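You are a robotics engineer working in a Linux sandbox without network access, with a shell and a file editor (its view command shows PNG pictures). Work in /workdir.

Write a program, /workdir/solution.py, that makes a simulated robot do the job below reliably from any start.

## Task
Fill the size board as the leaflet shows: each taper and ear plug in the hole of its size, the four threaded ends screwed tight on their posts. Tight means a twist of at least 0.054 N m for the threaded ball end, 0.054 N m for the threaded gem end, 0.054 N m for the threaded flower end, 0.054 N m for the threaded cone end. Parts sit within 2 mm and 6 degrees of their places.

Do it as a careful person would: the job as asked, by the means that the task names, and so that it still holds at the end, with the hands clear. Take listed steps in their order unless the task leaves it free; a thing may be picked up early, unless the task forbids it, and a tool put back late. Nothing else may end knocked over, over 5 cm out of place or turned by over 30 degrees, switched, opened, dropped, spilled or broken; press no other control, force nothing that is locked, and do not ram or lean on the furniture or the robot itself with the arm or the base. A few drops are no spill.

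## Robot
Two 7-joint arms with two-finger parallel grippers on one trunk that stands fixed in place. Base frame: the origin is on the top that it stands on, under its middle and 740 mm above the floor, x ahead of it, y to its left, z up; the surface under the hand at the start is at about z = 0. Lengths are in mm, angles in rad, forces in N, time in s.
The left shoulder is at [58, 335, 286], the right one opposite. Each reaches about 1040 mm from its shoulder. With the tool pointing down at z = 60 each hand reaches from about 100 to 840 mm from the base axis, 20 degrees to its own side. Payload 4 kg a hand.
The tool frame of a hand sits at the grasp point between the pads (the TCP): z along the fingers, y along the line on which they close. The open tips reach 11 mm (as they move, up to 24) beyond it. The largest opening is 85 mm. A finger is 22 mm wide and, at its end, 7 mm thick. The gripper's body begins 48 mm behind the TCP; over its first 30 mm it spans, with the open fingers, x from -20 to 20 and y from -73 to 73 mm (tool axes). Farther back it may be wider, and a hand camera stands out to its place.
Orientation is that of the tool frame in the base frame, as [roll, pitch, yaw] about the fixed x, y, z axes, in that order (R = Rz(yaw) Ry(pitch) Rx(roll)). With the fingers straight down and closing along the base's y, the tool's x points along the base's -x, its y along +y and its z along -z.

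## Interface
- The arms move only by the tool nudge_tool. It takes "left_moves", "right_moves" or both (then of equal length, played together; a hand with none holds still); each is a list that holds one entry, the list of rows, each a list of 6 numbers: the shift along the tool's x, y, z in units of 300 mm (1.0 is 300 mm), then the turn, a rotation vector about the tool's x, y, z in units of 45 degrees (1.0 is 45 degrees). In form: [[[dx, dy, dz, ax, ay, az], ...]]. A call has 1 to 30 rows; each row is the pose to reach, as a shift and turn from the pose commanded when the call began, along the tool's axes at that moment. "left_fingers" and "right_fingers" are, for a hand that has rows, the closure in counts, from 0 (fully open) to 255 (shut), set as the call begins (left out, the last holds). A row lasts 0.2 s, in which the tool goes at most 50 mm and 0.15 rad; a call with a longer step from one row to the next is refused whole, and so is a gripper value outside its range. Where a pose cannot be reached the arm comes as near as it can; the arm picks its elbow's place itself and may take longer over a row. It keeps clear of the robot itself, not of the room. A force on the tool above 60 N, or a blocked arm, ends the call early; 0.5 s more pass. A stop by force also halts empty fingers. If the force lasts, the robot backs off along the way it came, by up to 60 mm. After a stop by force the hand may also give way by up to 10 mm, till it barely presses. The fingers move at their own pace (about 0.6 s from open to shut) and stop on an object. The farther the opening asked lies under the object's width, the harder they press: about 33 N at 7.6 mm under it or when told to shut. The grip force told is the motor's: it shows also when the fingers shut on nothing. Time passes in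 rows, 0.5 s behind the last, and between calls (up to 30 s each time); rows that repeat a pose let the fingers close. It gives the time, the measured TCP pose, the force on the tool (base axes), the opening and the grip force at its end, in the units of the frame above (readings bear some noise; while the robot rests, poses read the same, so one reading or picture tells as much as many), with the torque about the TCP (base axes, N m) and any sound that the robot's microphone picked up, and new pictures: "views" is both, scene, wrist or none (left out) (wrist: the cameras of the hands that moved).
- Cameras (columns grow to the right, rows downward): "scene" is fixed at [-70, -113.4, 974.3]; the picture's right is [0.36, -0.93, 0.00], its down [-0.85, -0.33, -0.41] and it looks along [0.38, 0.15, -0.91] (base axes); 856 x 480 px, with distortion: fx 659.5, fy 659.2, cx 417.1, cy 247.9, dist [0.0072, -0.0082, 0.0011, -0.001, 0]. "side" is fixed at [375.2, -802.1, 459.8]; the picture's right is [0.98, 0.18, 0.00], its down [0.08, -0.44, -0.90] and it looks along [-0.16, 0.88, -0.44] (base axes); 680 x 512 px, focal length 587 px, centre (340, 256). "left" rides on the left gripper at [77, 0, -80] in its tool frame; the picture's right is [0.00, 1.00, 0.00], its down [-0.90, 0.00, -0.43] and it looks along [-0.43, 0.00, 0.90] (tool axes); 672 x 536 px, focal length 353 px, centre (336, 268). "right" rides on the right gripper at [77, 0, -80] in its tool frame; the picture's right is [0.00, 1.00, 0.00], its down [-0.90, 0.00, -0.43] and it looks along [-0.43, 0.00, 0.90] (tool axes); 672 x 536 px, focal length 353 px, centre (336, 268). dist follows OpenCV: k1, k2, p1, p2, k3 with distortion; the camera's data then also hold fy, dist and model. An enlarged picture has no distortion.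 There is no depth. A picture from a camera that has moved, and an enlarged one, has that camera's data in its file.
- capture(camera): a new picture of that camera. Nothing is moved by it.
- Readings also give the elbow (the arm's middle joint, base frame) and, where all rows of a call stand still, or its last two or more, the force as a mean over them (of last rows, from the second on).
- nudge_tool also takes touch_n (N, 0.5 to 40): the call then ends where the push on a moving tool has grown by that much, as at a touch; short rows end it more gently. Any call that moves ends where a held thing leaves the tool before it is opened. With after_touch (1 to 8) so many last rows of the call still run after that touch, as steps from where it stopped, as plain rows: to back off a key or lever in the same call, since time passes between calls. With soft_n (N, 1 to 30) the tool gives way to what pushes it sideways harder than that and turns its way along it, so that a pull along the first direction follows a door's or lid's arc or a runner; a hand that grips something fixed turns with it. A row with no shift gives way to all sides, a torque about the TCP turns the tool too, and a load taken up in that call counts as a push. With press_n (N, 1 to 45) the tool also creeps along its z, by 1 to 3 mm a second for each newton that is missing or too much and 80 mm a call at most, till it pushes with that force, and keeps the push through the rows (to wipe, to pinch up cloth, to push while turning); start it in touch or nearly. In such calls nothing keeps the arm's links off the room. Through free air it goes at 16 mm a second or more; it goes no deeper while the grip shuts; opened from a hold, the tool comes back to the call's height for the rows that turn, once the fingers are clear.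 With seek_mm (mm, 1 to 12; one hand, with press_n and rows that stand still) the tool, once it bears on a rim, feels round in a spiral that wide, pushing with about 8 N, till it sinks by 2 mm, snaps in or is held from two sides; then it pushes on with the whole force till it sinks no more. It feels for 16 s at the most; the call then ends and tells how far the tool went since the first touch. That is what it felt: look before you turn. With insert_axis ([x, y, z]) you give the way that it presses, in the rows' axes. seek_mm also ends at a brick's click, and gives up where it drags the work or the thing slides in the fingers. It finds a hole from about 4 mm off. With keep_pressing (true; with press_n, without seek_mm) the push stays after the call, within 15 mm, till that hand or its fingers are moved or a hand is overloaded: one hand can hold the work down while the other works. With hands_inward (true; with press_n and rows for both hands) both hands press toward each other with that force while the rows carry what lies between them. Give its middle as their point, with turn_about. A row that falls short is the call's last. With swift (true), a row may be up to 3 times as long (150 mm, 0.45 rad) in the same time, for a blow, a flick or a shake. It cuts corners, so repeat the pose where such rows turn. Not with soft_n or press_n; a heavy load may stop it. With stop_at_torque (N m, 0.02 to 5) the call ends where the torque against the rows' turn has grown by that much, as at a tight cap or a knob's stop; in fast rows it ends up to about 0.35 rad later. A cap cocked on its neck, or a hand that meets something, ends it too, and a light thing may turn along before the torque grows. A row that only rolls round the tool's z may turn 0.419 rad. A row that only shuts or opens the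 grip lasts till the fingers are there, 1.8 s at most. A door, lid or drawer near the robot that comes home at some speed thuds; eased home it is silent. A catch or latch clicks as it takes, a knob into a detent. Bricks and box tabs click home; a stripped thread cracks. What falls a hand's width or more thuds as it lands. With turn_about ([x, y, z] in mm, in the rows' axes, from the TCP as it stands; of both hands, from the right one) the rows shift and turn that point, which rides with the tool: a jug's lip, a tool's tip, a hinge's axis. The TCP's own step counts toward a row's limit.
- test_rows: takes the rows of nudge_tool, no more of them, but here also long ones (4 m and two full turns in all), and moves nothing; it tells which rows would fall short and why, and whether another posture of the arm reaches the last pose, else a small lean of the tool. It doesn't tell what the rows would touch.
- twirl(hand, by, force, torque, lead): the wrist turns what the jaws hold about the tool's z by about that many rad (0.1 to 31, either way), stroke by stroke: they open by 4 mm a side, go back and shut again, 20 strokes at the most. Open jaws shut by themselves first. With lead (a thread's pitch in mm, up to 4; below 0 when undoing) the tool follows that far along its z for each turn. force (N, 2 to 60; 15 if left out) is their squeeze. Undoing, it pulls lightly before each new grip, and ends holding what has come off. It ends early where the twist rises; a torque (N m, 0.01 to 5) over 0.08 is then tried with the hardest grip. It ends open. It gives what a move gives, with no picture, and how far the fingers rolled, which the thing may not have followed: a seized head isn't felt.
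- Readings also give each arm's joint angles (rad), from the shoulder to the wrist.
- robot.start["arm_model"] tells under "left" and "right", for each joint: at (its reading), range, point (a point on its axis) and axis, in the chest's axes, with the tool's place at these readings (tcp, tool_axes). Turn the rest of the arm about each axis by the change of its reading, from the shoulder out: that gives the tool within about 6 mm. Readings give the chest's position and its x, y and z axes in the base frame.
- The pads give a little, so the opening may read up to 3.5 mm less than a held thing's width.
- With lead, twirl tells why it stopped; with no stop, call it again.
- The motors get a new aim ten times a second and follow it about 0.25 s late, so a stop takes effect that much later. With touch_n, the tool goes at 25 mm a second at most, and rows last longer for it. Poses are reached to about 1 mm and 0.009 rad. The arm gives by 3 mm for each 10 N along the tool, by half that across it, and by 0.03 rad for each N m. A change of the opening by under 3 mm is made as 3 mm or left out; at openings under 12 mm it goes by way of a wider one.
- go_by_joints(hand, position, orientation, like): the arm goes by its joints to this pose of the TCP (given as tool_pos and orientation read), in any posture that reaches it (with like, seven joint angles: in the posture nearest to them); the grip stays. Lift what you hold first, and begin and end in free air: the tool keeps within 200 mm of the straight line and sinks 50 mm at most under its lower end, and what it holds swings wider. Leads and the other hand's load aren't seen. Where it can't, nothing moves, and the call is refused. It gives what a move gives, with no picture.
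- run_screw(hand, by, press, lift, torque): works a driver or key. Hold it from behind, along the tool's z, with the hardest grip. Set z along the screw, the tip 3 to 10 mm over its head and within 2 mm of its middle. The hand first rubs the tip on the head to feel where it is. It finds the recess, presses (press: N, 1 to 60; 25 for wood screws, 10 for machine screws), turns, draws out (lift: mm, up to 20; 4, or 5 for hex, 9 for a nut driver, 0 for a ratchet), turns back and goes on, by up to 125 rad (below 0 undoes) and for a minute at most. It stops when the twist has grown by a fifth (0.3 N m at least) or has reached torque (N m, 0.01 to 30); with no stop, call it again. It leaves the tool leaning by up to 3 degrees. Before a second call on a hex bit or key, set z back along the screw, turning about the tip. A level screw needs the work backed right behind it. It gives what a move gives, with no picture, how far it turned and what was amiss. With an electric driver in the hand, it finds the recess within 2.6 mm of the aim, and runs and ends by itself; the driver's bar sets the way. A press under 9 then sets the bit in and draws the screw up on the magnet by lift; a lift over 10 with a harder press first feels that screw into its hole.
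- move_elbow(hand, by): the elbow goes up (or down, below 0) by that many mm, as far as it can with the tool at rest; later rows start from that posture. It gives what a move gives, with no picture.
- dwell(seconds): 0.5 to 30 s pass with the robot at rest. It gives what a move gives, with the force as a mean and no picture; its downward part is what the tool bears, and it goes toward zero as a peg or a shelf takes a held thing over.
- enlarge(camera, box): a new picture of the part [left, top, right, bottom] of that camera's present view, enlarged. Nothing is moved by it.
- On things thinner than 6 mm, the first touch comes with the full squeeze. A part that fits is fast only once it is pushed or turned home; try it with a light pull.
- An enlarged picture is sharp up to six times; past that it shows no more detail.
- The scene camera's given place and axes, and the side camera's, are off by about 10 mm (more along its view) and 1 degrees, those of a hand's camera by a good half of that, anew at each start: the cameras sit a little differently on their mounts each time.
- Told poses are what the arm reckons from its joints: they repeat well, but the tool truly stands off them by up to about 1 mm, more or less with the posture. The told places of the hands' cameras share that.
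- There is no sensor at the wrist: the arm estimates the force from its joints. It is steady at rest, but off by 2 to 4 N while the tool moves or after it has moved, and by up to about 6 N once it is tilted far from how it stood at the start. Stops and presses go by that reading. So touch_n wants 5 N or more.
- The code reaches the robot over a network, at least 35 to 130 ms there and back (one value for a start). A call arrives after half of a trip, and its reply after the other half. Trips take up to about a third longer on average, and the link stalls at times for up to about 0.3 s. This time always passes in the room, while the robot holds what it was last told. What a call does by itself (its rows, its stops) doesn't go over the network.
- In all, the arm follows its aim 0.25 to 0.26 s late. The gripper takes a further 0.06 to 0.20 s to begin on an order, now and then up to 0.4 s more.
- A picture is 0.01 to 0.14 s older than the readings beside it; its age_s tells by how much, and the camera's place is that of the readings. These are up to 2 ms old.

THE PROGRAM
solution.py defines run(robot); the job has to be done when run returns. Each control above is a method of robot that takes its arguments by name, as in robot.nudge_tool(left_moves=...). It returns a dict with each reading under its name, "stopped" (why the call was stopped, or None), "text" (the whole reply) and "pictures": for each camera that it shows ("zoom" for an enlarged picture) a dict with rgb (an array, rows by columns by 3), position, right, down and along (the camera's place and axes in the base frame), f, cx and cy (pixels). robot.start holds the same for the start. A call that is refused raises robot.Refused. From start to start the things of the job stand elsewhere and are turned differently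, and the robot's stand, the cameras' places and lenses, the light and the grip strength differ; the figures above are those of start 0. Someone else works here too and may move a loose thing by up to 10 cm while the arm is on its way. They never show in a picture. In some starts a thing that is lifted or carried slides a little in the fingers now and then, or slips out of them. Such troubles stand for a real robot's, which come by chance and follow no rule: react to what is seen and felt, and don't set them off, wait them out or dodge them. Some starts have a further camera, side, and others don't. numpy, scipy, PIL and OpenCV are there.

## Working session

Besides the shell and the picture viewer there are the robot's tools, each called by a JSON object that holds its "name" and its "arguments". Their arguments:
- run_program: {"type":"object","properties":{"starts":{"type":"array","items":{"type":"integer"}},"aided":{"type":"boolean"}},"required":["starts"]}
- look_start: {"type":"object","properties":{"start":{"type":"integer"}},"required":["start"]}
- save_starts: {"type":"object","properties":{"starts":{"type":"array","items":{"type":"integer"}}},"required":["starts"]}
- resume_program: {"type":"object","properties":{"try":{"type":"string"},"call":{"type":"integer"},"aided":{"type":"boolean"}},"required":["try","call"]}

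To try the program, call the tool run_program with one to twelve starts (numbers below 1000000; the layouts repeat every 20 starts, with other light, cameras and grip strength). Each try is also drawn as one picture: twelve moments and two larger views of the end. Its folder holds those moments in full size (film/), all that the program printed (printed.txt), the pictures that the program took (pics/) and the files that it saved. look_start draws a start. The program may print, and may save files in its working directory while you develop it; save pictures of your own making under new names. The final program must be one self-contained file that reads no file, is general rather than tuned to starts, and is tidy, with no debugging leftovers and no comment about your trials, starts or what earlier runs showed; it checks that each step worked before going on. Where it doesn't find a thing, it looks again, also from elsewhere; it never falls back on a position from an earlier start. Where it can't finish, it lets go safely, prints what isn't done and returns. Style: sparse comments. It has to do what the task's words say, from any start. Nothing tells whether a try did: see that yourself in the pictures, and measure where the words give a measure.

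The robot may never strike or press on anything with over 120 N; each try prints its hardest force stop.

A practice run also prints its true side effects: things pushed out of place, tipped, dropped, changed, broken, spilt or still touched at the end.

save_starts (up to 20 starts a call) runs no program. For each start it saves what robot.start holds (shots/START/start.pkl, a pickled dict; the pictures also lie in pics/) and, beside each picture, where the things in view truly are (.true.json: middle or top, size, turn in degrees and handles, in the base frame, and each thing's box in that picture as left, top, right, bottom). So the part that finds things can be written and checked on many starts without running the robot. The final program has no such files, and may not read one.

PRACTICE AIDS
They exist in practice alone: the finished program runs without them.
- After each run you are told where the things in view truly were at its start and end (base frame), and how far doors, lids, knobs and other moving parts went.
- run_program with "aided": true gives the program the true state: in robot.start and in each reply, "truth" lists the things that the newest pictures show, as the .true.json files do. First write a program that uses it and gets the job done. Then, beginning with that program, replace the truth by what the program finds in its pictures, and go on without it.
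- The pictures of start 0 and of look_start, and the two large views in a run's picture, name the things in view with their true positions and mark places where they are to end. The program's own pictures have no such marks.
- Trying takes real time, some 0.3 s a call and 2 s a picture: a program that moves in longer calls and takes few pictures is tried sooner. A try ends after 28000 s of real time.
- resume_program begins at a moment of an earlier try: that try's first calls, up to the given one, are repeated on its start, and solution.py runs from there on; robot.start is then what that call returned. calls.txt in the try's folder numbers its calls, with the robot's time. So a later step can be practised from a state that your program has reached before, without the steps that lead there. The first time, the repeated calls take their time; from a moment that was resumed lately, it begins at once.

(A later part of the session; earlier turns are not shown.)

```bash
cd /workdir; cat src/10_base.py src/20_arm.py
```

```text
"""Fills the size board: the tapers, then the ear plugs, then the threaded ends. Units: mm, rad, N."""
import copy
import itertools
from collections import namedtuple

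import cv2
import numpy as np
from scipy.ndimage import map_coordinates
from scipy.optimize import least_squares
from scipy.sparse.csgraph import dijkstra
from scipy.spatial import cKDTree
from scipy.spatial.transform import Rotation

HANDS = ("left", "right")
EX, EY, EZ = np.eye(3)
DOWN = np.diag([-1.0, 1.0, -1.0])
DEG = np.pi / 180


class Setback(Exception):
    """A step didn't work; it may be tried again."""


# ---------------------------------------------------------------- geometry

def norm(v):
    return np.linalg.norm(v, axis=-1)


def unit(v):
    return v / np.maximum(norm(v), 1e-9)[..., None]


def turn(axis, angle):
    k = np.cross(np.eye(3), axis)
    angle = np.asarray(angle, float)[..., None, None]
    return np.eye(3) + np.sin(angle) * k + (1 - np.cos(angle)) * (k @ k)


def from_rotvec(v):
    return Rotation.from_rotvec(v).as_matrix()


def to_rotvec(frame):
    return Rotation.from_matrix(frame).as_rotvec()


def angle_between(a, b):
    return float(np.arccos(np.clip(a @ b, -1, 1)))


def frame_along(axis):
    x = unit(np.cross(EX if abs(axis[0]) < 0.9 else EY, axis))
    return np.stack([x, np.cross(axis, x), axis], -1)


def circle(count):
    a = np.arange(count) * 2 * np.pi / count
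    return np.stack([np.cos(a), np.sin(a), 0 * a], -1)


class Pose(namedtuple("Pose", "p R")):
    """A position and a frame, or arrays of them."""

    def __matmul__(self, other):
        return Pose(self.p + np.einsum("...ij,...j->...i", self.R, other.p), self.R @ other.R)

    def inverse(self):
        return Pose(-np.einsum("...ji,...j->...i", self.R, self.p), np.swapaxes(self.R, -1, -2))

    def apply(self, points):
        origin = self.p if self.p.ndim == 1 else self.p[..., None, :]
        return np.asarray(points, float) @ np.swapaxes(self.R, -1, -2) + origin

    def shifted(self, by):
        return Pose(self.p + by, self.R)

    def pick(self, index):
        return Pose(self.p[index], self.R[index])

    @property
    def axis(self):
        return self.R[..., 2]


def flat_pose(x, y, yaw, z=0.0):
    return Pose(np.array([x, y, z], float), turn(EZ, yaw))


ORIGIN = flat_pose(0, 0, 0)
Solid = namedtuple("Solid", "pose half round")


def box(pose, low, high):
    low, high = np.array(low, float), np.array(high, float)
    return Solid(Pose(pose.apply((low + high) / 2), pose.R), np.abs(high - low) / 2, False)


def cylinder(a, b, radius):
    a, b = np.array(a, float), np.array(b, float)
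    return Solid(Pose((a + b) / 2, frame_along(unit(b - a))), np.array([radius, radius, norm(b - a) / 2]), True)


def clearance(solids, points, radii=0.0, enough=60.0):
    """Gap between each sphere and the nearest solid, up to enough."""
    flat = points.reshape(-1, 3).astype(np.float32)
    gap = np.full(len(flat), np.inf, np.float32)
    reach = enough + np.max(radii)
    low, high = flat.min(0) - reach, flat.max(0) + reach
    for pose, half, is_round in solids:
        extent = np.abs(pose.R) @ half
        if np.any(pose.p + extent < low) or np.any(pose.p - extent > high):
            continue
        x, y, z = np.abs(pose.R.T.astype(np.float32) @ (flat - pose.p.astype(np.float32)).T)
        sides = [np.sqrt(x * x + y * y) - half[0]] if is_round else [x - half[0], y - half[1]]
        sides = np.array(sides + [z - half[2]], np.float32)
        gap = np.minimum(gap, np.sqrt((np.maximum(sides, 0) ** 2).sum(0)) + np.minimum(sides.max(0), 0))
    return np.minimum(gap.reshape(points.shape[:-1]) - radii, enough)
# ---------------------------------------------------------------- the robot's body

MAST = [cylinder([0, 0, 0], [0, 0, 42], 51), cylinder([0, 0, 40], [0, 0, 90], 42),
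        box(ORIGIN, [-112, -27, 86], [68, 27, 106]), cylinder([-3, 0, 105], [-220, 0, 1000], 19)]
PAD_HALF_WIDTH = 11.0
PAD_LENGTH = 37.0
SWIVELS = np.array([0, 0.25, -0.25, 0.5, -0.5, 0.8, -0.8, 1.1, -1.1])
JOINT_WEIGHTS = np.array([1.0, 1.5, 1.0, 1.5, 0.6, 0.9, 0.35])


def tip_reach(width):
    """How far the fingertips stand out beyond the TCP at this opening."""
    return np.sqrt(57.15 ** 2 - (width / 2 - 4.8) ** 2) - 32.75


def hand_spheres(width):
    """Rows of x, y, z, radius in the tool frame. The radii include a margin."""
    y, tip = width / 2, tip_reach(width)
    half = [(x, y + t, tip, 0.6) for x in (0, 11) for t in (0, 7)]
    half += [(x, y + 3.5, tip - d, 4.3) for x in (2.5, 7.5) for d in (4, 11, 19, 28)]
    half += [(3, y + 9, tip - d, 6) for d in (12, 22)]
    half += [(5, y + 8, tip - 40, 12), (11, (y + 20) / 2, (tip - 120) / 2, 12)]
    half += [(5, (y + 26) * (1 - t) + 60 * t, (tip - 50) * (1 - t) - 70 * t, 14) for t in (0, 0.33, 0.66, 1)]
    half += [(0, 14, -68, 22), (0, 27, -88, 22), (19, 19, -119, 19)]
    spheres = {(sx * a, sy * b, c, r) for a, b, c, r in half for sx in (1, -1) for sy in (1, -1)}
    spheres |= {(-47, b, c, 16) for b in (-8, 8) for c in (-95, -112)}
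    spheres |= {(80, 0, -103, 27), (50, 0, -122, 14)}
    spheres |= {(a, b, -158, 20) for a in (42, 68) for b in (-30, 0, 30)}
    spheres |= {(0, 0, -c, 47) for c in (145, 180, 215, 250, 280)}
    return np.array(sorted(spheres))


def euler_zyz(frame, sign):
    return (np.arctan2(sign * frame[..., 1, 2], sign * frame[..., 0, 2]),
            np.arccos(np.clip(frame[..., 2, 2], -1, 1)) * sign,
            np.arctan2(sign * frame[..., 2, 1], -sign * frame[..., 2, 0]))


class Chain:
    """Kinematics of one arm, from the model that the robot tells."""

    def __init__(self, start, hand):
        model = start["arm_model"][hand]
        chest = Pose(np.array(start["chest position"]), np.array(start["chest axes"]).T)
        self.limits = np.array(model["range"])
        self.points = chest.apply(model["point"])
        self.axes = unit(np.array(model["axis"]) @ chest.R.T)
        self.tool = chest @ Pose(np.array(model["tcp"]), np.array(model["tool_axes"]).T)
        self.tool, self.points, self.axes = self.forward(-np.array(model["at"]))
        self.signs = np.sign(self.axes[np.arange(7), [2, 1, 2, 1, 2, 1, 2]])
        heights = self.points[:, 2]
        self.upper, self.fore = heights[3] - heights[1], heights[5] - heights[3]
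        self.wrist = self.tool.p[2] - heights[5]
        self.shoulder = np.r_[self.points[0, :2], heights[1]]
        self.column = cylinder(self.shoulder * [1, 1, 0], self.shoulder + 45 * EZ, 48)

    def forward(self, q):
        frame, shift = np.eye(3), np.zeros(q.shape[:-1] + (3,))
        points, axes = [], []
        for i in range(7):
            points.append(frame @ self.points[i] + shift)
            axes.append(frame @ self.axes[i] + 0 * shift)
            frame = frame @ turn(self.axes[i], q[..., i])
            shift = points[-1] - frame @ self.points[i]
        return Pose(shift, frame) @ self.tool, np.stack(points, -2), np.stack(axes, -2)

    def _ideal_inverse(self, p, frame, swivel, flips):
        to_wrist = p - self.wrist * frame[..., 2] - self.shoulder
        u = unit(to_wrist)
        cosine = (norm(to_wrist) ** 2 - self.upper ** 2 - self.fore ** 2) / (2 * self.upper * self.fore)
        bend = np.arccos(np.clip(cosine, -1, 1))
        lift = np.arctan2(self.fore * np.sin(bend), self.upper + self.fore * np.cos(bend))[..., None]
        level = unit(np.cross(EZ, u))
        v = np.cos(swivel)[..., None] * np.cross(u, level) + np.sin(swivel)[..., None] * level
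        z, y = np.cos(lift) * u + np.sin(lift) * v, np.cross(v, u)
        upper = np.stack([np.cross(y, z), y, z], -1)
        wrist = np.swapaxes(upper @ turn(EY, bend), -1, -2) @ frame @ self.tool.R.T
        angles = np.broadcast_arrays(*euler_zyz(upper, flips[0]), bend, *euler_zyz(wrist, flips[1]))
        return np.stack(angles, -1) * self.signs

    def inverse(self, pose, swivel, flips):
        """Joint angles for an elbow swivel and flips of shoulder and wrist, and their margin to the limits."""
        aim = pose.p
        for _ in range(3):
            q = self._ideal_inverse(aim, pose.R, swivel, flips)
            miss = pose.p - self.forward(q)[0].p
            aim = aim + miss
        return q, np.where(norm(miss) < 2, self.margin(q), -1.0)

    def margin(self, q):
        return np.minimum(q - self.limits[:, 0], self.limits[:, 1] - q).min(-1)

    def follow(self, q, pose):
        """The joint angles that the arm comes to when it moves on from q to a pose nearby."""
        for _ in range(5):
            tool, points, axes = self.forward(q)
            twist = to_rotvec((pose.R @ np.swapaxes(tool.R, -1, -2)).reshape(-1, 3, 3)).reshape(tool.p.shape)
            error = np.concatenate([pose.p - tool.p, 300 * twist], -1)
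            jacobian = np.concatenate([np.cross(axes, tool.p[..., None, :] - points), 300 * axes], -1)
            damped = np.swapaxes(jacobian, -1, -2) @ jacobian + 50 * np.eye(6)
            q = q + (jacobian @ np.linalg.solve(damped, error[..., None]))[..., 0]
        return q, np.where(norm(error) < 2, self.margin(q), -1.0)

    def link_spheres(self, q):
        """Spheres along the upper arm and forearm."""
        points = self.forward(q)[1]
        t = np.linspace(0, 1, 7)[1:, None]
        upper = points[..., 1:2, :] * (1 - t[1:]) + points[..., 3:4, :] * t[1:]
        fore = points[..., 3:4, :] * (1 - t) + points[..., 5:6, :] * t
        return np.concatenate([upper, fore], -2), np.array([68.0] * 4 + [75] + [62] * 6)

    def link_solids(self, q):
        tool, points, _ = self.forward(q)
        ends = [points[1], points[3], points[5], tool.apply([0, 0, -100])]
        solids = [cylinder(a - 45 * unit(b - a), b + 45 * unit(b - a), 55) for a, b in zip(ends, ends[1:])]
        return solids + [box(tool, [-60, -75, -170], [100, 75, 25]), self.column]


class Arm:
    """One arm with its gripper and camera: plans and makes its moves."""

    def __init__(self, rig, hand):
        self.rig, self.hand = rig, hand
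        self.chain = Chain(rig.reading, hand)
        self.aim = self.pose
        self.load = np.zeros((0, 4))
        self.camera = Camera(rig.reading["pictures"][hand], self.pose)
        self.home = None

    def read(self, name):
        return np.array(self.rig.reading[f"{self.hand}_{name}"], float)

    @property
    def pose(self):
        return Pose(self.read("tool_pos"), Rotation.from_euler("xyz", self.read("orientation")).as_matrix())

    @property
    def q(self):
        return self.read("joint angles")

    @property
    def width(self):
        return float(self.read("gripper_width"))

    @property
    def other(self):
        return self.rig.arms[HANDS[1 - HANDS.index(self.hand)]]

    def own_solids(self, other_q=None):
        return MAST + self.other.chain.link_solids(self.other.q if other_q is None else other_q)

    def hand_gap(self, poses, solids, spheres, enough=60.0):
        return clearance(solids + [self.chain.column], poses.apply(spheres[:, :3]), spheres[:, 3], enough).min(-1)

    def link_gap(self, q, solids):
        points, radii = self.chain.link_spheres(q)
        fore = clearance([self.chain.column], points[..., -4:, :], radii[-4:]).min(-1)
        return np.minimum(clearance(solids, points, radii).min(-1), fore)

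    def postures(self, poses, solids, near, then=None):
        """The best posture for each pose, with its cost (inf if none); then lists poses to go on to."""
        count = len(poses.p)
        swivel, *flips = (a.ravel() for a in np.meshgrid(SWIVELS, [1, -1], [1, -1]))
        q, margin = self.chain.inverse(poses.pick(np.s_[:, None]), swivel, flips)
        rows, columns = np.nonzero(margin > 0.04)
        best, cost = np.zeros((count, 7)), np.full(count, np.inf)
        if not len(rows):
            return best, cost
        q, margin = q[rows, columns], margin[rows, columns]
        gap = self.link_gap(q, solids)
        for pose in then or []:
            later, later_margin = self.chain.follow(q, pose.pick(rows))
            margin, gap = np.minimum(margin, later_margin), np.minimum(gap, self.link_gap(later, solids))
        price = (0.25 * np.abs(q - near) @ JOINT_WEIGHTS + 0.5 * swivel[columns] ** 2
                 + 4 * np.maximum(0.3 - margin, 0) + 0.03 * np.maximum(40 - gap, 0)
                 + 2 * np.maximum(0.25 - np.abs(q[:, 5]), 0) + 0.3 * np.maximum(np.abs(q[:, [2, 4]]) - 1.5, 0).sum(1))
        price[(margin < 0.04) | (gap < 0)] = np.inf
        order = np.argsort(-price)
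        best[rows[order]], cost[rows[order]] = q[order], price[order]
        return best, cost

    def _gap(self, q, solids, spheres):
        return np.minimum(self.hand_gap(self.chain.forward(q)[0], solids, spheres, 30), self.link_gap(q, solids))

    def _stops(self, start, goal, solids, spheres, rng):
        """Postures that a way round may lead through: above both ends, and scattered between them."""
        stops = [self.home.q] if self.home else []
        for q, rise in itertools.product((start, goal), (50, 120, 220)):
            raised, margin = self.chain.follow(q, self.chain.forward(q)[0].shifted(rise * EZ))
            stops += [raised] * bool(margin > 0.03)
        t = rng.uniform(0, 1, (250, 1))
        scattered = start + (goal - start) * t + rng.normal(0, 1, (250, 7)) * rng.uniform(0.05, 0.5, (250, 1))
        stops = np.array(stops + list(scattered[self.chain.margin(scattered) > 0.05]))
        return stops[self._gap(stops, solids, spheres) > 15][:70]

    def route(self, goal, solids, attempt=0):
        """Postures to go through, by straight lines in joint space; None if there is no way."""
        start = self.q
        spheres = np.vstack([hand_spheres(self.width), self.load])
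        ends = np.array([start, goal])
        end_points, end_gaps = self.chain.forward(ends)[0].p, self._gap(ends, solids, spheres)

        def free(a, b):
            q = np.linspace(a, b, int(np.abs(b - a) @ JOINT_WEIGHTS / 0.035) + 3)
            away = norm(self.chain.forward(q)[0].p[:, None] - end_points)
            needed = np.minimum((end_gaps - 2 + 0.1 * away).min(1), 12)
            return np.all(self._gap(q, solids, spheres) >= needed)

        if attempt == 0 and free(start, goal):
            return [goal]
        nodes = np.vstack([ends, self._stops(start, goal, solids, spheres, np.random.default_rng(attempt))])
        lengths = np.abs(nodes[:, None] - nodes) @ JOINT_WEIGHTS + 0.3
        lengths[0, 1] = lengths[1, 0] = 0
        checked = set()
        for _ in range(200):
            before = dijkstra(lengths, indices=1, return_predecessors=True)[1]
            if before[0] < 0:
                break
            path = [0]
            while path[-1] != 1:
                path.append(before[path[-1]])
            for a, b in zip(path, path[1:]):
                if (a, b) not in checked and not free(nodes[a], nodes[b]):
                    lengths[a, b] = lengths[b, a] = 0
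                    break
                checked.add((a, b))
            else:
                return list(nodes[path[1:]])
        return None

    def travel(self, goal, pose, solids):
        """Goes through free air to the pose, in the posture goal."""
        solids = solids + self.own_solids()
        for attempt in range(3):
            stops = self.route(goal, solids, attempt)
            try:
                for stop in stops or []:
                    pieces = int(np.abs(stop - self.q)[:6].max() / 1.0) + 1
                    for q in np.linspace(self.q, stop, pieces + 1)[1:]:
                        self._go(q, pose if np.allclose(q, goal) else self.chain.forward(q)[0])
                if stops:
                    return
            except self.rig.robot.Refused:
                continue
        raise Setback(f"the {self.hand} arm found no way")

    def _go(self, q, pose):
        orientation = Rotation.from_matrix(pose.R).as_euler("xyz")
        reply = self.rig.call("go_by_joints", hand=self.hand, position=pose.p.tolist(),
                              orientation=orientation.tolist(), like=q.tolist())
        self.aim = self.pose if reply["stopped"] else pose
        if reply["stopped"]:
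            raise Setback(reply["stopped"])

    def nudge(self, rows, **options):
        return self.rig.call("nudge_tool", **{f"{self.hand}_moves": [np.asarray(rows, float).tolist()]}, **options)

    def slide(self, pose, step=12.0, **options):
        """Moves in a straight line. Returns why it stopped short, or None."""
        shift = self.aim.inverse() @ pose
        twist = to_rotvec(shift.R)
        count = min(int(max(norm(shift.p) / step, norm(twist) / 0.1)) + 1, 29)
        shares = np.r_[np.arange(1, count + 1) / count, 1][:, None]
        stopped = self.nudge(shares * np.r_[shift.p / 300, twist / (45 * DEG)], **options)["stopped"]
        short = norm(self.pose.p - pose.p) > 2.5
        self.aim = self.pose if stopped or short else pose
        return stopped or ("fell short" if short else None)

    def press(self, force, rows=4, **options):
        reply = self.nudge(np.zeros((rows, 6)), press_n=force, **options)
        self.aim = self.pose
        return reply

    def fingers(self, width):
        counts = int(np.clip(round((85.1 - width) * 3), 0, 255))
        return self.nudge(np.zeros((3, 6)), **{f"{self.hand}_fingers": counts})

    def look(self, point=None, field=None):
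        """A picture: the whole view, or so many mm of it round a point."""
        if self.rig.moving:
            self.rig.call("dwell", seconds=0.5)
        if point is None:
            return View(self, self.rig.robot.capture(camera=self.hand)["pictures"][self.hand])
        part = self.camera.box_around(self.pose.inverse().apply(point), field)
        return View(self, self.rig.robot.enlarge(camera=self.hand, box=part)["pictures"]["zoom"])


class Rig:
    """The robot with its latest readings."""

    def __init__(self, robot):
        self.robot, self.reading, self.moving = robot, robot.start, False
        self.arms = {hand: Arm(self, hand) for hand in HANDS}

    def call(self, name, **arguments):
        self.reading = getattr(self.robot, name)(**arguments)
        self.moving = name != "dwell"
        return self.reading
```

```bash
cd /workdir; cat src/30_parts.py src/40_view.py src/50_board.py
```

```text
# ---------------------------------------------------------------- the board and its parts

BOARD_HALF_WIDTH = 112.0
BOARD_STEPS = [(-75, 75, 14), (-30, 75, 20), (27, 75, 28)]  # from x, to x, top; x runs from the posts to the tapers
HOLE_FLOOR, POST_TOP, STUD_TOP = 14.0, 26.0, 32.0
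RACK = (47, 70, 16)  # half sides, top
RACK_FLOOR = 4.0
PAD = (80, 80, 9)
LEAFLET = (210, 193, 265)  # half width, depth, height


Colour = namedtuple("Colour", "hue spread saturation")  # degrees; the saturation from which it counts
BLACK = Colour(None, None, None)


class Part:
    """A round part. Its frame lies in the middle of its foot, z along its axis.

    pieces: the convex profiles of its base and its head, as (height, radius); collar: the base is bare steel.
    waist: the heights between which it is widest, so where the pads bear. rests: the tilts at which it can lie.
    seat: where its foot belongs, in the board's frame; rim: the height at which it meets its hole or stud.
    ragged: how far its head's outline departs from a circle.
    """

    def __init__(self, name, family, colour, pieces, waist, rests, seat, rim, collar=False, ragged=0.0):
        self.name, self.family, self.colour = name, family, colour
        self.pieces, self.collar, self.ragged = [np.array(piece, float) for piece in pieces], collar, ragged
        self.waist, self.rests = waist, np.array(rests) * DEG
        self.seat, self.rim = np.array(seat, float), rim
        self.profile = np.vstack(self.pieces)
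        self.height, self.radius = self.profile.max(0)
        self.clouds = [(circle(48) * piece[:, 1, None, None] + EZ * piece[:, :1, None]).reshape(-1, 3)
                       for piece in self.pieces]
        self.middle = self.height / 2 * EZ
        self.pose, self.done = None, False

    def sag(self, tilt):
        """How far the lowest point lies under the middle of the foot at this tilt."""
        tilt = np.asarray(tilt)[..., None]
        return (self.profile[:, 1] * np.abs(np.sin(tilt)) - self.profile[:, 0] * np.cos(tilt)).max(-1)

    def resting(self, place, tilt, heading):
        """The pose with the middle over place, lying on the level of place."""
        frame = turn(EZ, heading) @ turn(EY, tilt)
        return Pose(place - (frame @ self.middle) * [1, 1, 0] + self.sag(tilt) * EZ, frame)

    def solids(self, pose):
        return [cylinder(*pose.apply(np.outer(piece[[0, -1], 0], EZ)), piece[:, 1].max()) for piece in self.pieces]

    def spheres(self):
        heights = np.linspace(self.radius / 2, self.height - self.radius / 2, int(self.height / 8) + 2)
        return np.c_[np.outer(heights, EZ), np.full(len(heights), self.radius + 1)]


def make_taper(size, height, colour, y):
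    r = size / 2 - 0.1
    pieces = [[(0, r - 1), (1, r), (height / 2, r)],
              [(height / 2, r), (height - 1.5, 0.165 * size), (height, 0.08 * size)]]
    return Part(f"{size} mm taper", "taper", colour, pieces, (1, height / 2), [0, 90], (51, y, HOLE_FLOOR), 28.0)


def make_plug(size, colour, y):
    r = size / 2 - 0.1
    pieces = [[(0, r - 1), (1, r), (14.8, r)],
              [(14.8, r), (17.3, r + 1.1), (17.9, r + 1.1), (19.2, 0.75 * r), (20, 0.3 * r)]]
    return Part(f"{size} mm ear plug", "plug", colour, pieces, (17.3, 17.9), [0, 86, 180], (4, y, HOLE_FLOOR), 20.0)


def make_end(name, colour, head, waist, rests, y, **looks):
    pieces = [[(0, 6.6), (0.5, 7.05), (head[0][0], 7.05)], head]
    return Part(f"threaded {name} end", "end", colour, pieces, waist, rests, (-55, y, POST_TOP), STUD_TOP, **looks)


def leaflet_parts():
    """The parts in the leaflet's order, with the colours that it gives them."""
    sizes, rows = (12, 14, 16, 18, 20), (84, 42, 0, -42, -84)
    tapers = [Colour(42, 9, 0.66), Colour(346, 22, 0.52), Colour(277, 24, 0.5), Colour(215, 15, 0.55), Colour(164, 17, 0.55)]
    plugs = [Colour(5, 13, 0.55), Colour(23, 9, 0.66), Colour(140, 20, 0.38), Colour(42, 9, 0.6), Colour(225, 17, 0.42)]
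    ball = [(14.5 + 7.5 * np.sin(a), 7.5 * np.cos(a)) for a in np.linspace(-47, 85, 9) * DEG]
    gem = [(8.7, 7.7), (11.8, 7.7), (16, 4.8)]
    flower = [(8, 8.0), (9, 8.6), (11, 8.6), (12, 8.0), (14.3, 1.5)]
    return ([make_taper(*a) for a in zip(sizes, (65, 68.3, 71.5, 74.8, 78), tapers, rows)]
            + [make_plug(*a) for a in zip(sizes, plugs, rows)]
            + [make_end("ball", Colour(39, 9, 0.52), ball, (14, 15), [0, 88], 75),
               make_end("gem", Colour(269, 20, 0.28), gem, (8.7, 11.8), [0, 86, 125, 180], 25, collar=True, ragged=0.3),
               make_end("flower", Colour(340, 20, 0.25), flower, (9, 11), [0, 74, 162], -25, collar=True, ragged=1.6),
               make_end("cone", BLACK, [(9, 6.7), (21.7, 1.2)], (0.5, 9), [0, 89, 114], -75)])
# ---------------------------------------------------------------- pictures

class Camera:
    """A hand camera: where it sits on the tool, and how it shows wood and white."""

    def __init__(self, picture, tool):
        axes = np.stack([picture["right"], picture["down"], picture["along"]], 1)
        self.told = tool.inverse() @ Pose(np.array(picture["position"]), Rotation.from_matrix(axes).as_matrix())
        self.mount = self.told
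        self.f, self.centre = picture["f"], np.array([picture["cx"], picture["cy"]])
        self.wood = self.white = None

    def box_around(self, point, field):
        """The part of the picture that spans so many mm at a point of the tool frame."""
        x, y, z = self.mount.inverse().apply(point)
        half = np.clip(field / 2 * self.f / z, self.centre[1] / 6, self.centre[1]) * self.centre / self.centre[1]
        middle = np.clip(self.centre + self.f * np.array([x, y]) / z, half, 2 * self.centre - half)
        return np.r_[middle - half, middle + half].tolist()


def solid_points(solid):
    steps = np.linspace(-1, 1, 9)
    rim = circle(16) if solid.round else np.array([(x, y, 0) for x in steps for y in steps])
    return solid.pose.apply((rim + steps[:, None, None] * EZ).reshape(-1, 3) * solid.half)


def sample(image, pixels):
    """Interpolates an image with channels at pixels of any shape."""
    where = [pixels[..., 1], pixels[..., 0]]
    return np.stack([map_coordinates(image[..., c], where, order=1, mode="nearest") for c in range(image.shape[2])], -1)


class View:
    """A picture of a hand camera, with the state of the robot when it was taken."""

    def __init__(self, arm, picture):
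        self.camera, self.tool, self.width = arm.camera, arm.pose, arm.width
        self.body = arm.own_solids() + [arm.chain.column]
        self.rgb = np.ascontiguousarray(picture["rgb"][..., :3], np.uint8)
        self.f, self.centre = picture["f"], np.array([picture["cx"], picture["cy"]]) - 0.5
        self.size = np.array(self.rgb.shape[1::-1])
        self.shown = np.ones(self.rgb.shape[:2], bool)
        self.level = np.percentile(self.rgb.max(-1), 70) / 255

    @property
    def eye(self):
        mount = self.camera.mount
        return Pose(self.tool.p + self.tool.R @ mount.p, self.tool.R @ mount.R)

    def project(self, points, eye=None):
        eye = eye or self.eye
        local = (points - eye.p) @ eye.R
        return self.centre + self.f * local[..., :2] / np.maximum(local[..., 2:], 1.0)

    def scale(self, point):
        """Pixels for each mm at a point."""
        return self.f / max(self.eye.inverse().apply(point)[2], 1.0)

    def ray(self, pixel):
        return self.eye.R @ np.r_[(pixel - self.centre) / self.f, 1]

    def on_level(self, pixel, z):
        ray = self.ray(pixel)
        return self.eye.p + ray * (z - self.eye.p[2]) / min(ray[2], -1e-3)

    def within(self, pixels, mask=None):
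        inside = np.all((pixels >= 1) & (pixels <= self.size - 2), -1)
        if mask is None:
            return inside
        x, y = np.moveaxis(np.clip(np.rint(pixels), 0, self.size - 1).astype(int), -1, 0)
        return inside & mask[y, x]

    def covered(self, solids):
        mask, to_eye = np.zeros(self.rgb.shape[:2], np.uint8), self.eye.inverse()
        for solid in solids:
            points = solid_points(solid)
            points = points[to_eye.apply(points)[:, 2] > 8]
            if len(points) > 2:
                cv2.fillConvexPoly(mask, cv2.convexHull(np.clip(self.project(points), -2e4, 2e4).astype(np.int32)), 1)
        return mask > 0

    def clear(self, solids=()):
        """Where neither the robot nor these solids hide the view."""
        y, tip = self.width / 2, tip_reach(self.width)
        fingers = [box(self.tool, [-21, -75, -100], [21, 75, -46])]
        for side in (1, -1):
            fingers += [box(self.tool, [-12, side * (y - 1), tip + 1], [12, side * (y + 9), tip - 38]),
                        box(self.tool, [-12, side * y, tip - 6], [12, side * (y + 15), tip - 38]),
                        box(self.tool, [-18, side * (y - 3), tip - 34], [18, side * (y + 38), -50])]
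        return self.shown & ~self.covered(self.body + fingers + list(solids))

    def patch(self, point, field, scale):
        """The square of so many mm round a point, as a view with so many pixels for each mm."""
        view, zoom, side = copy.copy(self), scale / self.scale(point), int(field * scale)
        shift = side / 2 - zoom * self.project(point)
        source = self.rgb if zoom > 0.8 else cv2.GaussianBlur(self.rgb, (0, 0), 0.4 / zoom)
        warp = np.c_[zoom * np.eye(2), shift]
        view.rgb = cv2.warpAffine(source, warp, (side, side), flags=cv2.INTER_CUBIC, borderMode=cv2.BORDER_REPLICATE)
        view.f, view.centre, view.size = zoom * self.f, zoom * self.centre + shift, np.array([side, side])
        view.shown = cv2.warpAffine(self.shown.astype(np.uint8), warp, (side, side)) > 0
        return view

    def likeness(self, colour, sigma=0.8):
        """How much each pixel looks like the colour, from 0 to 1."""
        balanced = (self.smooth(sigma) / (255 * self.camera.white)).astype(np.float32)
        hue, saturation, value = np.moveaxis(cv2.cvtColor(balanced, cv2.COLOR_RGB2HSV), -1, 0)
        if colour is BLACK:
            return np.clip((0.42 - value / self.level) / 0.17, 0, 1)
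        away = np.abs((hue - colour.hue + 180) % 360 - 180) / colour.spread
        return (np.clip(3 * (1.15 - away), 0, 1) * np.clip(0.5 + (saturation - colour.saturation) / 0.16, 0, 1)
                * np.clip(value / self.level / 0.1 - 1, 0, 1))

    def smooth(self, sigma):
        return cv2.GaussianBlur(self.rgb.astype(np.float32), (0, 0), sigma)

    def tint(self):
        """Log red and log blue over green, and log green."""
        logs = np.log(self.smooth(1.2) + 4)
        return logs[..., [0, 2]] - logs[..., 1:2], logs[..., 1]

    def learn_wood(self):
        tint, light = self.tint()
        warm = self.clear() & (tint[..., 0] - tint[..., 1] > 0.28) & (light > 4.2)
        self.camera.wood = np.median(tint[warm], 0)

    def surfaces(self):
        """Channels that tell wood, dark and pale surfaces apart."""
        tint, light = self.tint()
        wood = norm((tint - self.camera.wood) / [0.1, 0.13]) < 1
        level = np.median(light[wood]) if wood.any() else np.median(light)
        dark = light < level - 0.75
        return np.stack([wood & ~dark, dark, ~wood & ~dark], -1).astype(np.float32)


def edge_offsets(image, pixels, normals, reach, rising=False):
    """How far along each normal the strongest edge lies, and its strength; rising asks for dark to bright."""
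    steps = np.linspace(-reach - 1, reach + 1, int(4 * (reach + 1)) + 1)
    profile = sample(image, pixels[:, None] + steps[:, None] * normals[:, None])
    change = profile[:, 4:] - profile[:, :-4]
    strength = change.mean(-1) if rising else norm(change)
    peak = (strength * (1 - 0.3 * (steps[2:-2] / reach) ** 2)).argmax(1)
    best = strength[np.arange(len(peak)), peak]
    near = np.abs(np.arange(strength.shape[1]) - peak[:, None]) <= 4
    weights = np.maximum(strength - 0.6 * best[:, None], 0) * near + 1e-9
    return (weights * steps[2:-2]).sum(1) / weights.sum(1), best
# ---------------------------------------------------------------- measuring the board

def board_edges(eye, holes):
    """Points on the board's edges as seen from eye, each with the way from its dark to its bright side."""
    points, ways = [], []
    for part in holes:
        points.append(part.seat * [1, 1, 0] + part.rim * EZ + circle(32) * (part.pieces[0][-1, 1] + 0.3))
        ways.append(circle(32))
    (front, _, base), (step, _, tread), _ = BOARD_STEPS
    w = BOARD_HALF_WIDTH
    sides = [((front, 4 - w), (front, w - 4), -EX, 0, base, 1), ((step, 4 - w), (step, w - 4), -EX, base, tread, -1)]
    sides += [((front + 3, s * w), (step - 8, s * w), s * EY, 0, base, 1) for s in (1, -1)]
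    for a, b, outward, low, high, sign in sides:
        z = low if (eye - np.r_[a, 0]) @ outward > 0 else high
        points.append(np.linspace(np.r_[a, z], np.r_[b, z], 48))
        ways.append(np.tile(sign * outward, (48, 1)))
    return np.vstack(points), np.vstack(ways)


class BoardSight:
    """The board's edges in one view."""

    def __init__(self, view, holes, hiding):
        self.view, self.holes = view, holes
        self.grey = cv2.GaussianBlur((view.rgb.mean(-1, dtype=np.float32) / 255) ** 2, (0, 0), 0.7)[..., None]
        self.clear = view.clear(hiding)

    def _expected(self, board):
        points, ways = board_edges(board.inverse().apply(self.view.eye.p), self.holes)
        pixels = self.view.project(board.apply(points))
        along = self.view.project(board.apply(points + np.cross(EZ, ways))) - pixels
        normals = unit(along[:, ::-1] * [1, -1])
        normals *= np.sign(((self.view.project(board.apply(points + ways)) - pixels) * normals).sum(1))[:, None]
        return points, pixels, normals

    def best_shift(self, board, reach):
        """The shift in the picture, up to reach mm, that lays the edges best on what is seen."""
        _, pixels, normals = self._expected(board)
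        reach = int(reach * self.view.scale(board.p)) + 1
        blurred = cv2.GaussianBlur(self.grey, (0, 0), 1 + reach / 15)
        slope = np.stack([cv2.Sobel(blurred, cv2.CV_32F, *d) * self.clear for d in ((1, 0), (0, 1))], -1)
        slope = np.pad(slope / (norm(slope)[..., None] + 0.05), [(reach, reach), (reach, reach), (0, 0)])
        seen, span = self.view.within(pixels), 2 * reach + 1
        score = np.zeros((span, span))
        for (x, y), normal in zip(np.rint(pixels[seen]).astype(int), normals[seen]):
            score += slope[y:y + span, x:x + span] @ normal
        return np.array(np.unravel_index(score.argmax(), score.shape))[::-1] - reach

    def measure(self, board, reach, shift=0):
        points, pixels, normals = self._expected(board)
        seen = self.view.within(pixels + shift, self.clear)
        points, pixels, normals = points[seen], (pixels + shift)[seen], normals[seen]
        offsets, strength = edge_offsets(self.grey, pixels, normals, max(reach * self.view.scale(board.p), 2), True)
        found = strength > 0.02
        self.count = len(points)
        self.points, self.normals = points[found], normals[found]
        self.pixels = pixels[found] + offsets[found, None] * self.normals

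    def white(self, board):
        spots = [(x, y, z) for x, z in ((4, 20), (51, 28)) for y in (-63, -21, 21, 63)]
        colours = sample(self.view.smooth(1.5), self.view.project(board.apply(spots)))
        return colours / colours[:, 1:2]

    def misses(self, board, mount):
        """How far each measured edge lies from the model's, in mm."""
        pixels = self.view.project(board.apply(self.points), self.view.tool @ mount)
        return ((pixels - self.pixels) * self.normals).sum(1) / self.view.scale(board.p)


def fit_board(sights, board, slack, cameras=()):
    """Refines the board's pose, and the mounts of these cameras. Also gives the share of edges that fit."""
    def unpack(x):
        mounts = {camera: camera.told @ Pose(v[:3], from_rotvec(v[3:] / 300))
                  for camera, v in zip(cameras, x[3:].reshape(-1, 6))}
        return board @ flat_pose(x[0], x[1], x[2] / 100), mounts

    def misses(x):
        pose, mounts = unpack(x)
        parts = [s.misses(pose, mounts.get(s.view.camera, s.view.camera.mount)) for s in sights]
        return np.concatenate(parts + [0.01 * x])

    x, pose = np.zeros(3 + 6 * len(cameras)), board
    for stage, reach in enumerate((3.5, 2.5, 1.5, 1.0)):
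        for sight in sights:
            sight.measure(pose, reach, sight.best_shift(pose, slack) if stage == 0 else 0)
        x = least_squares(misses, x, loss="cauchy", f_scale=reach / 3).x
        pose, mounts = unpack(x)
        for camera, mount in mounts.items():
            camera.mount = mount
    good = np.sum(np.abs(misses(x)[:-len(x)]) < 0.7)
    return pose, good / max(sum(sight.count for sight in sights), 80)
```

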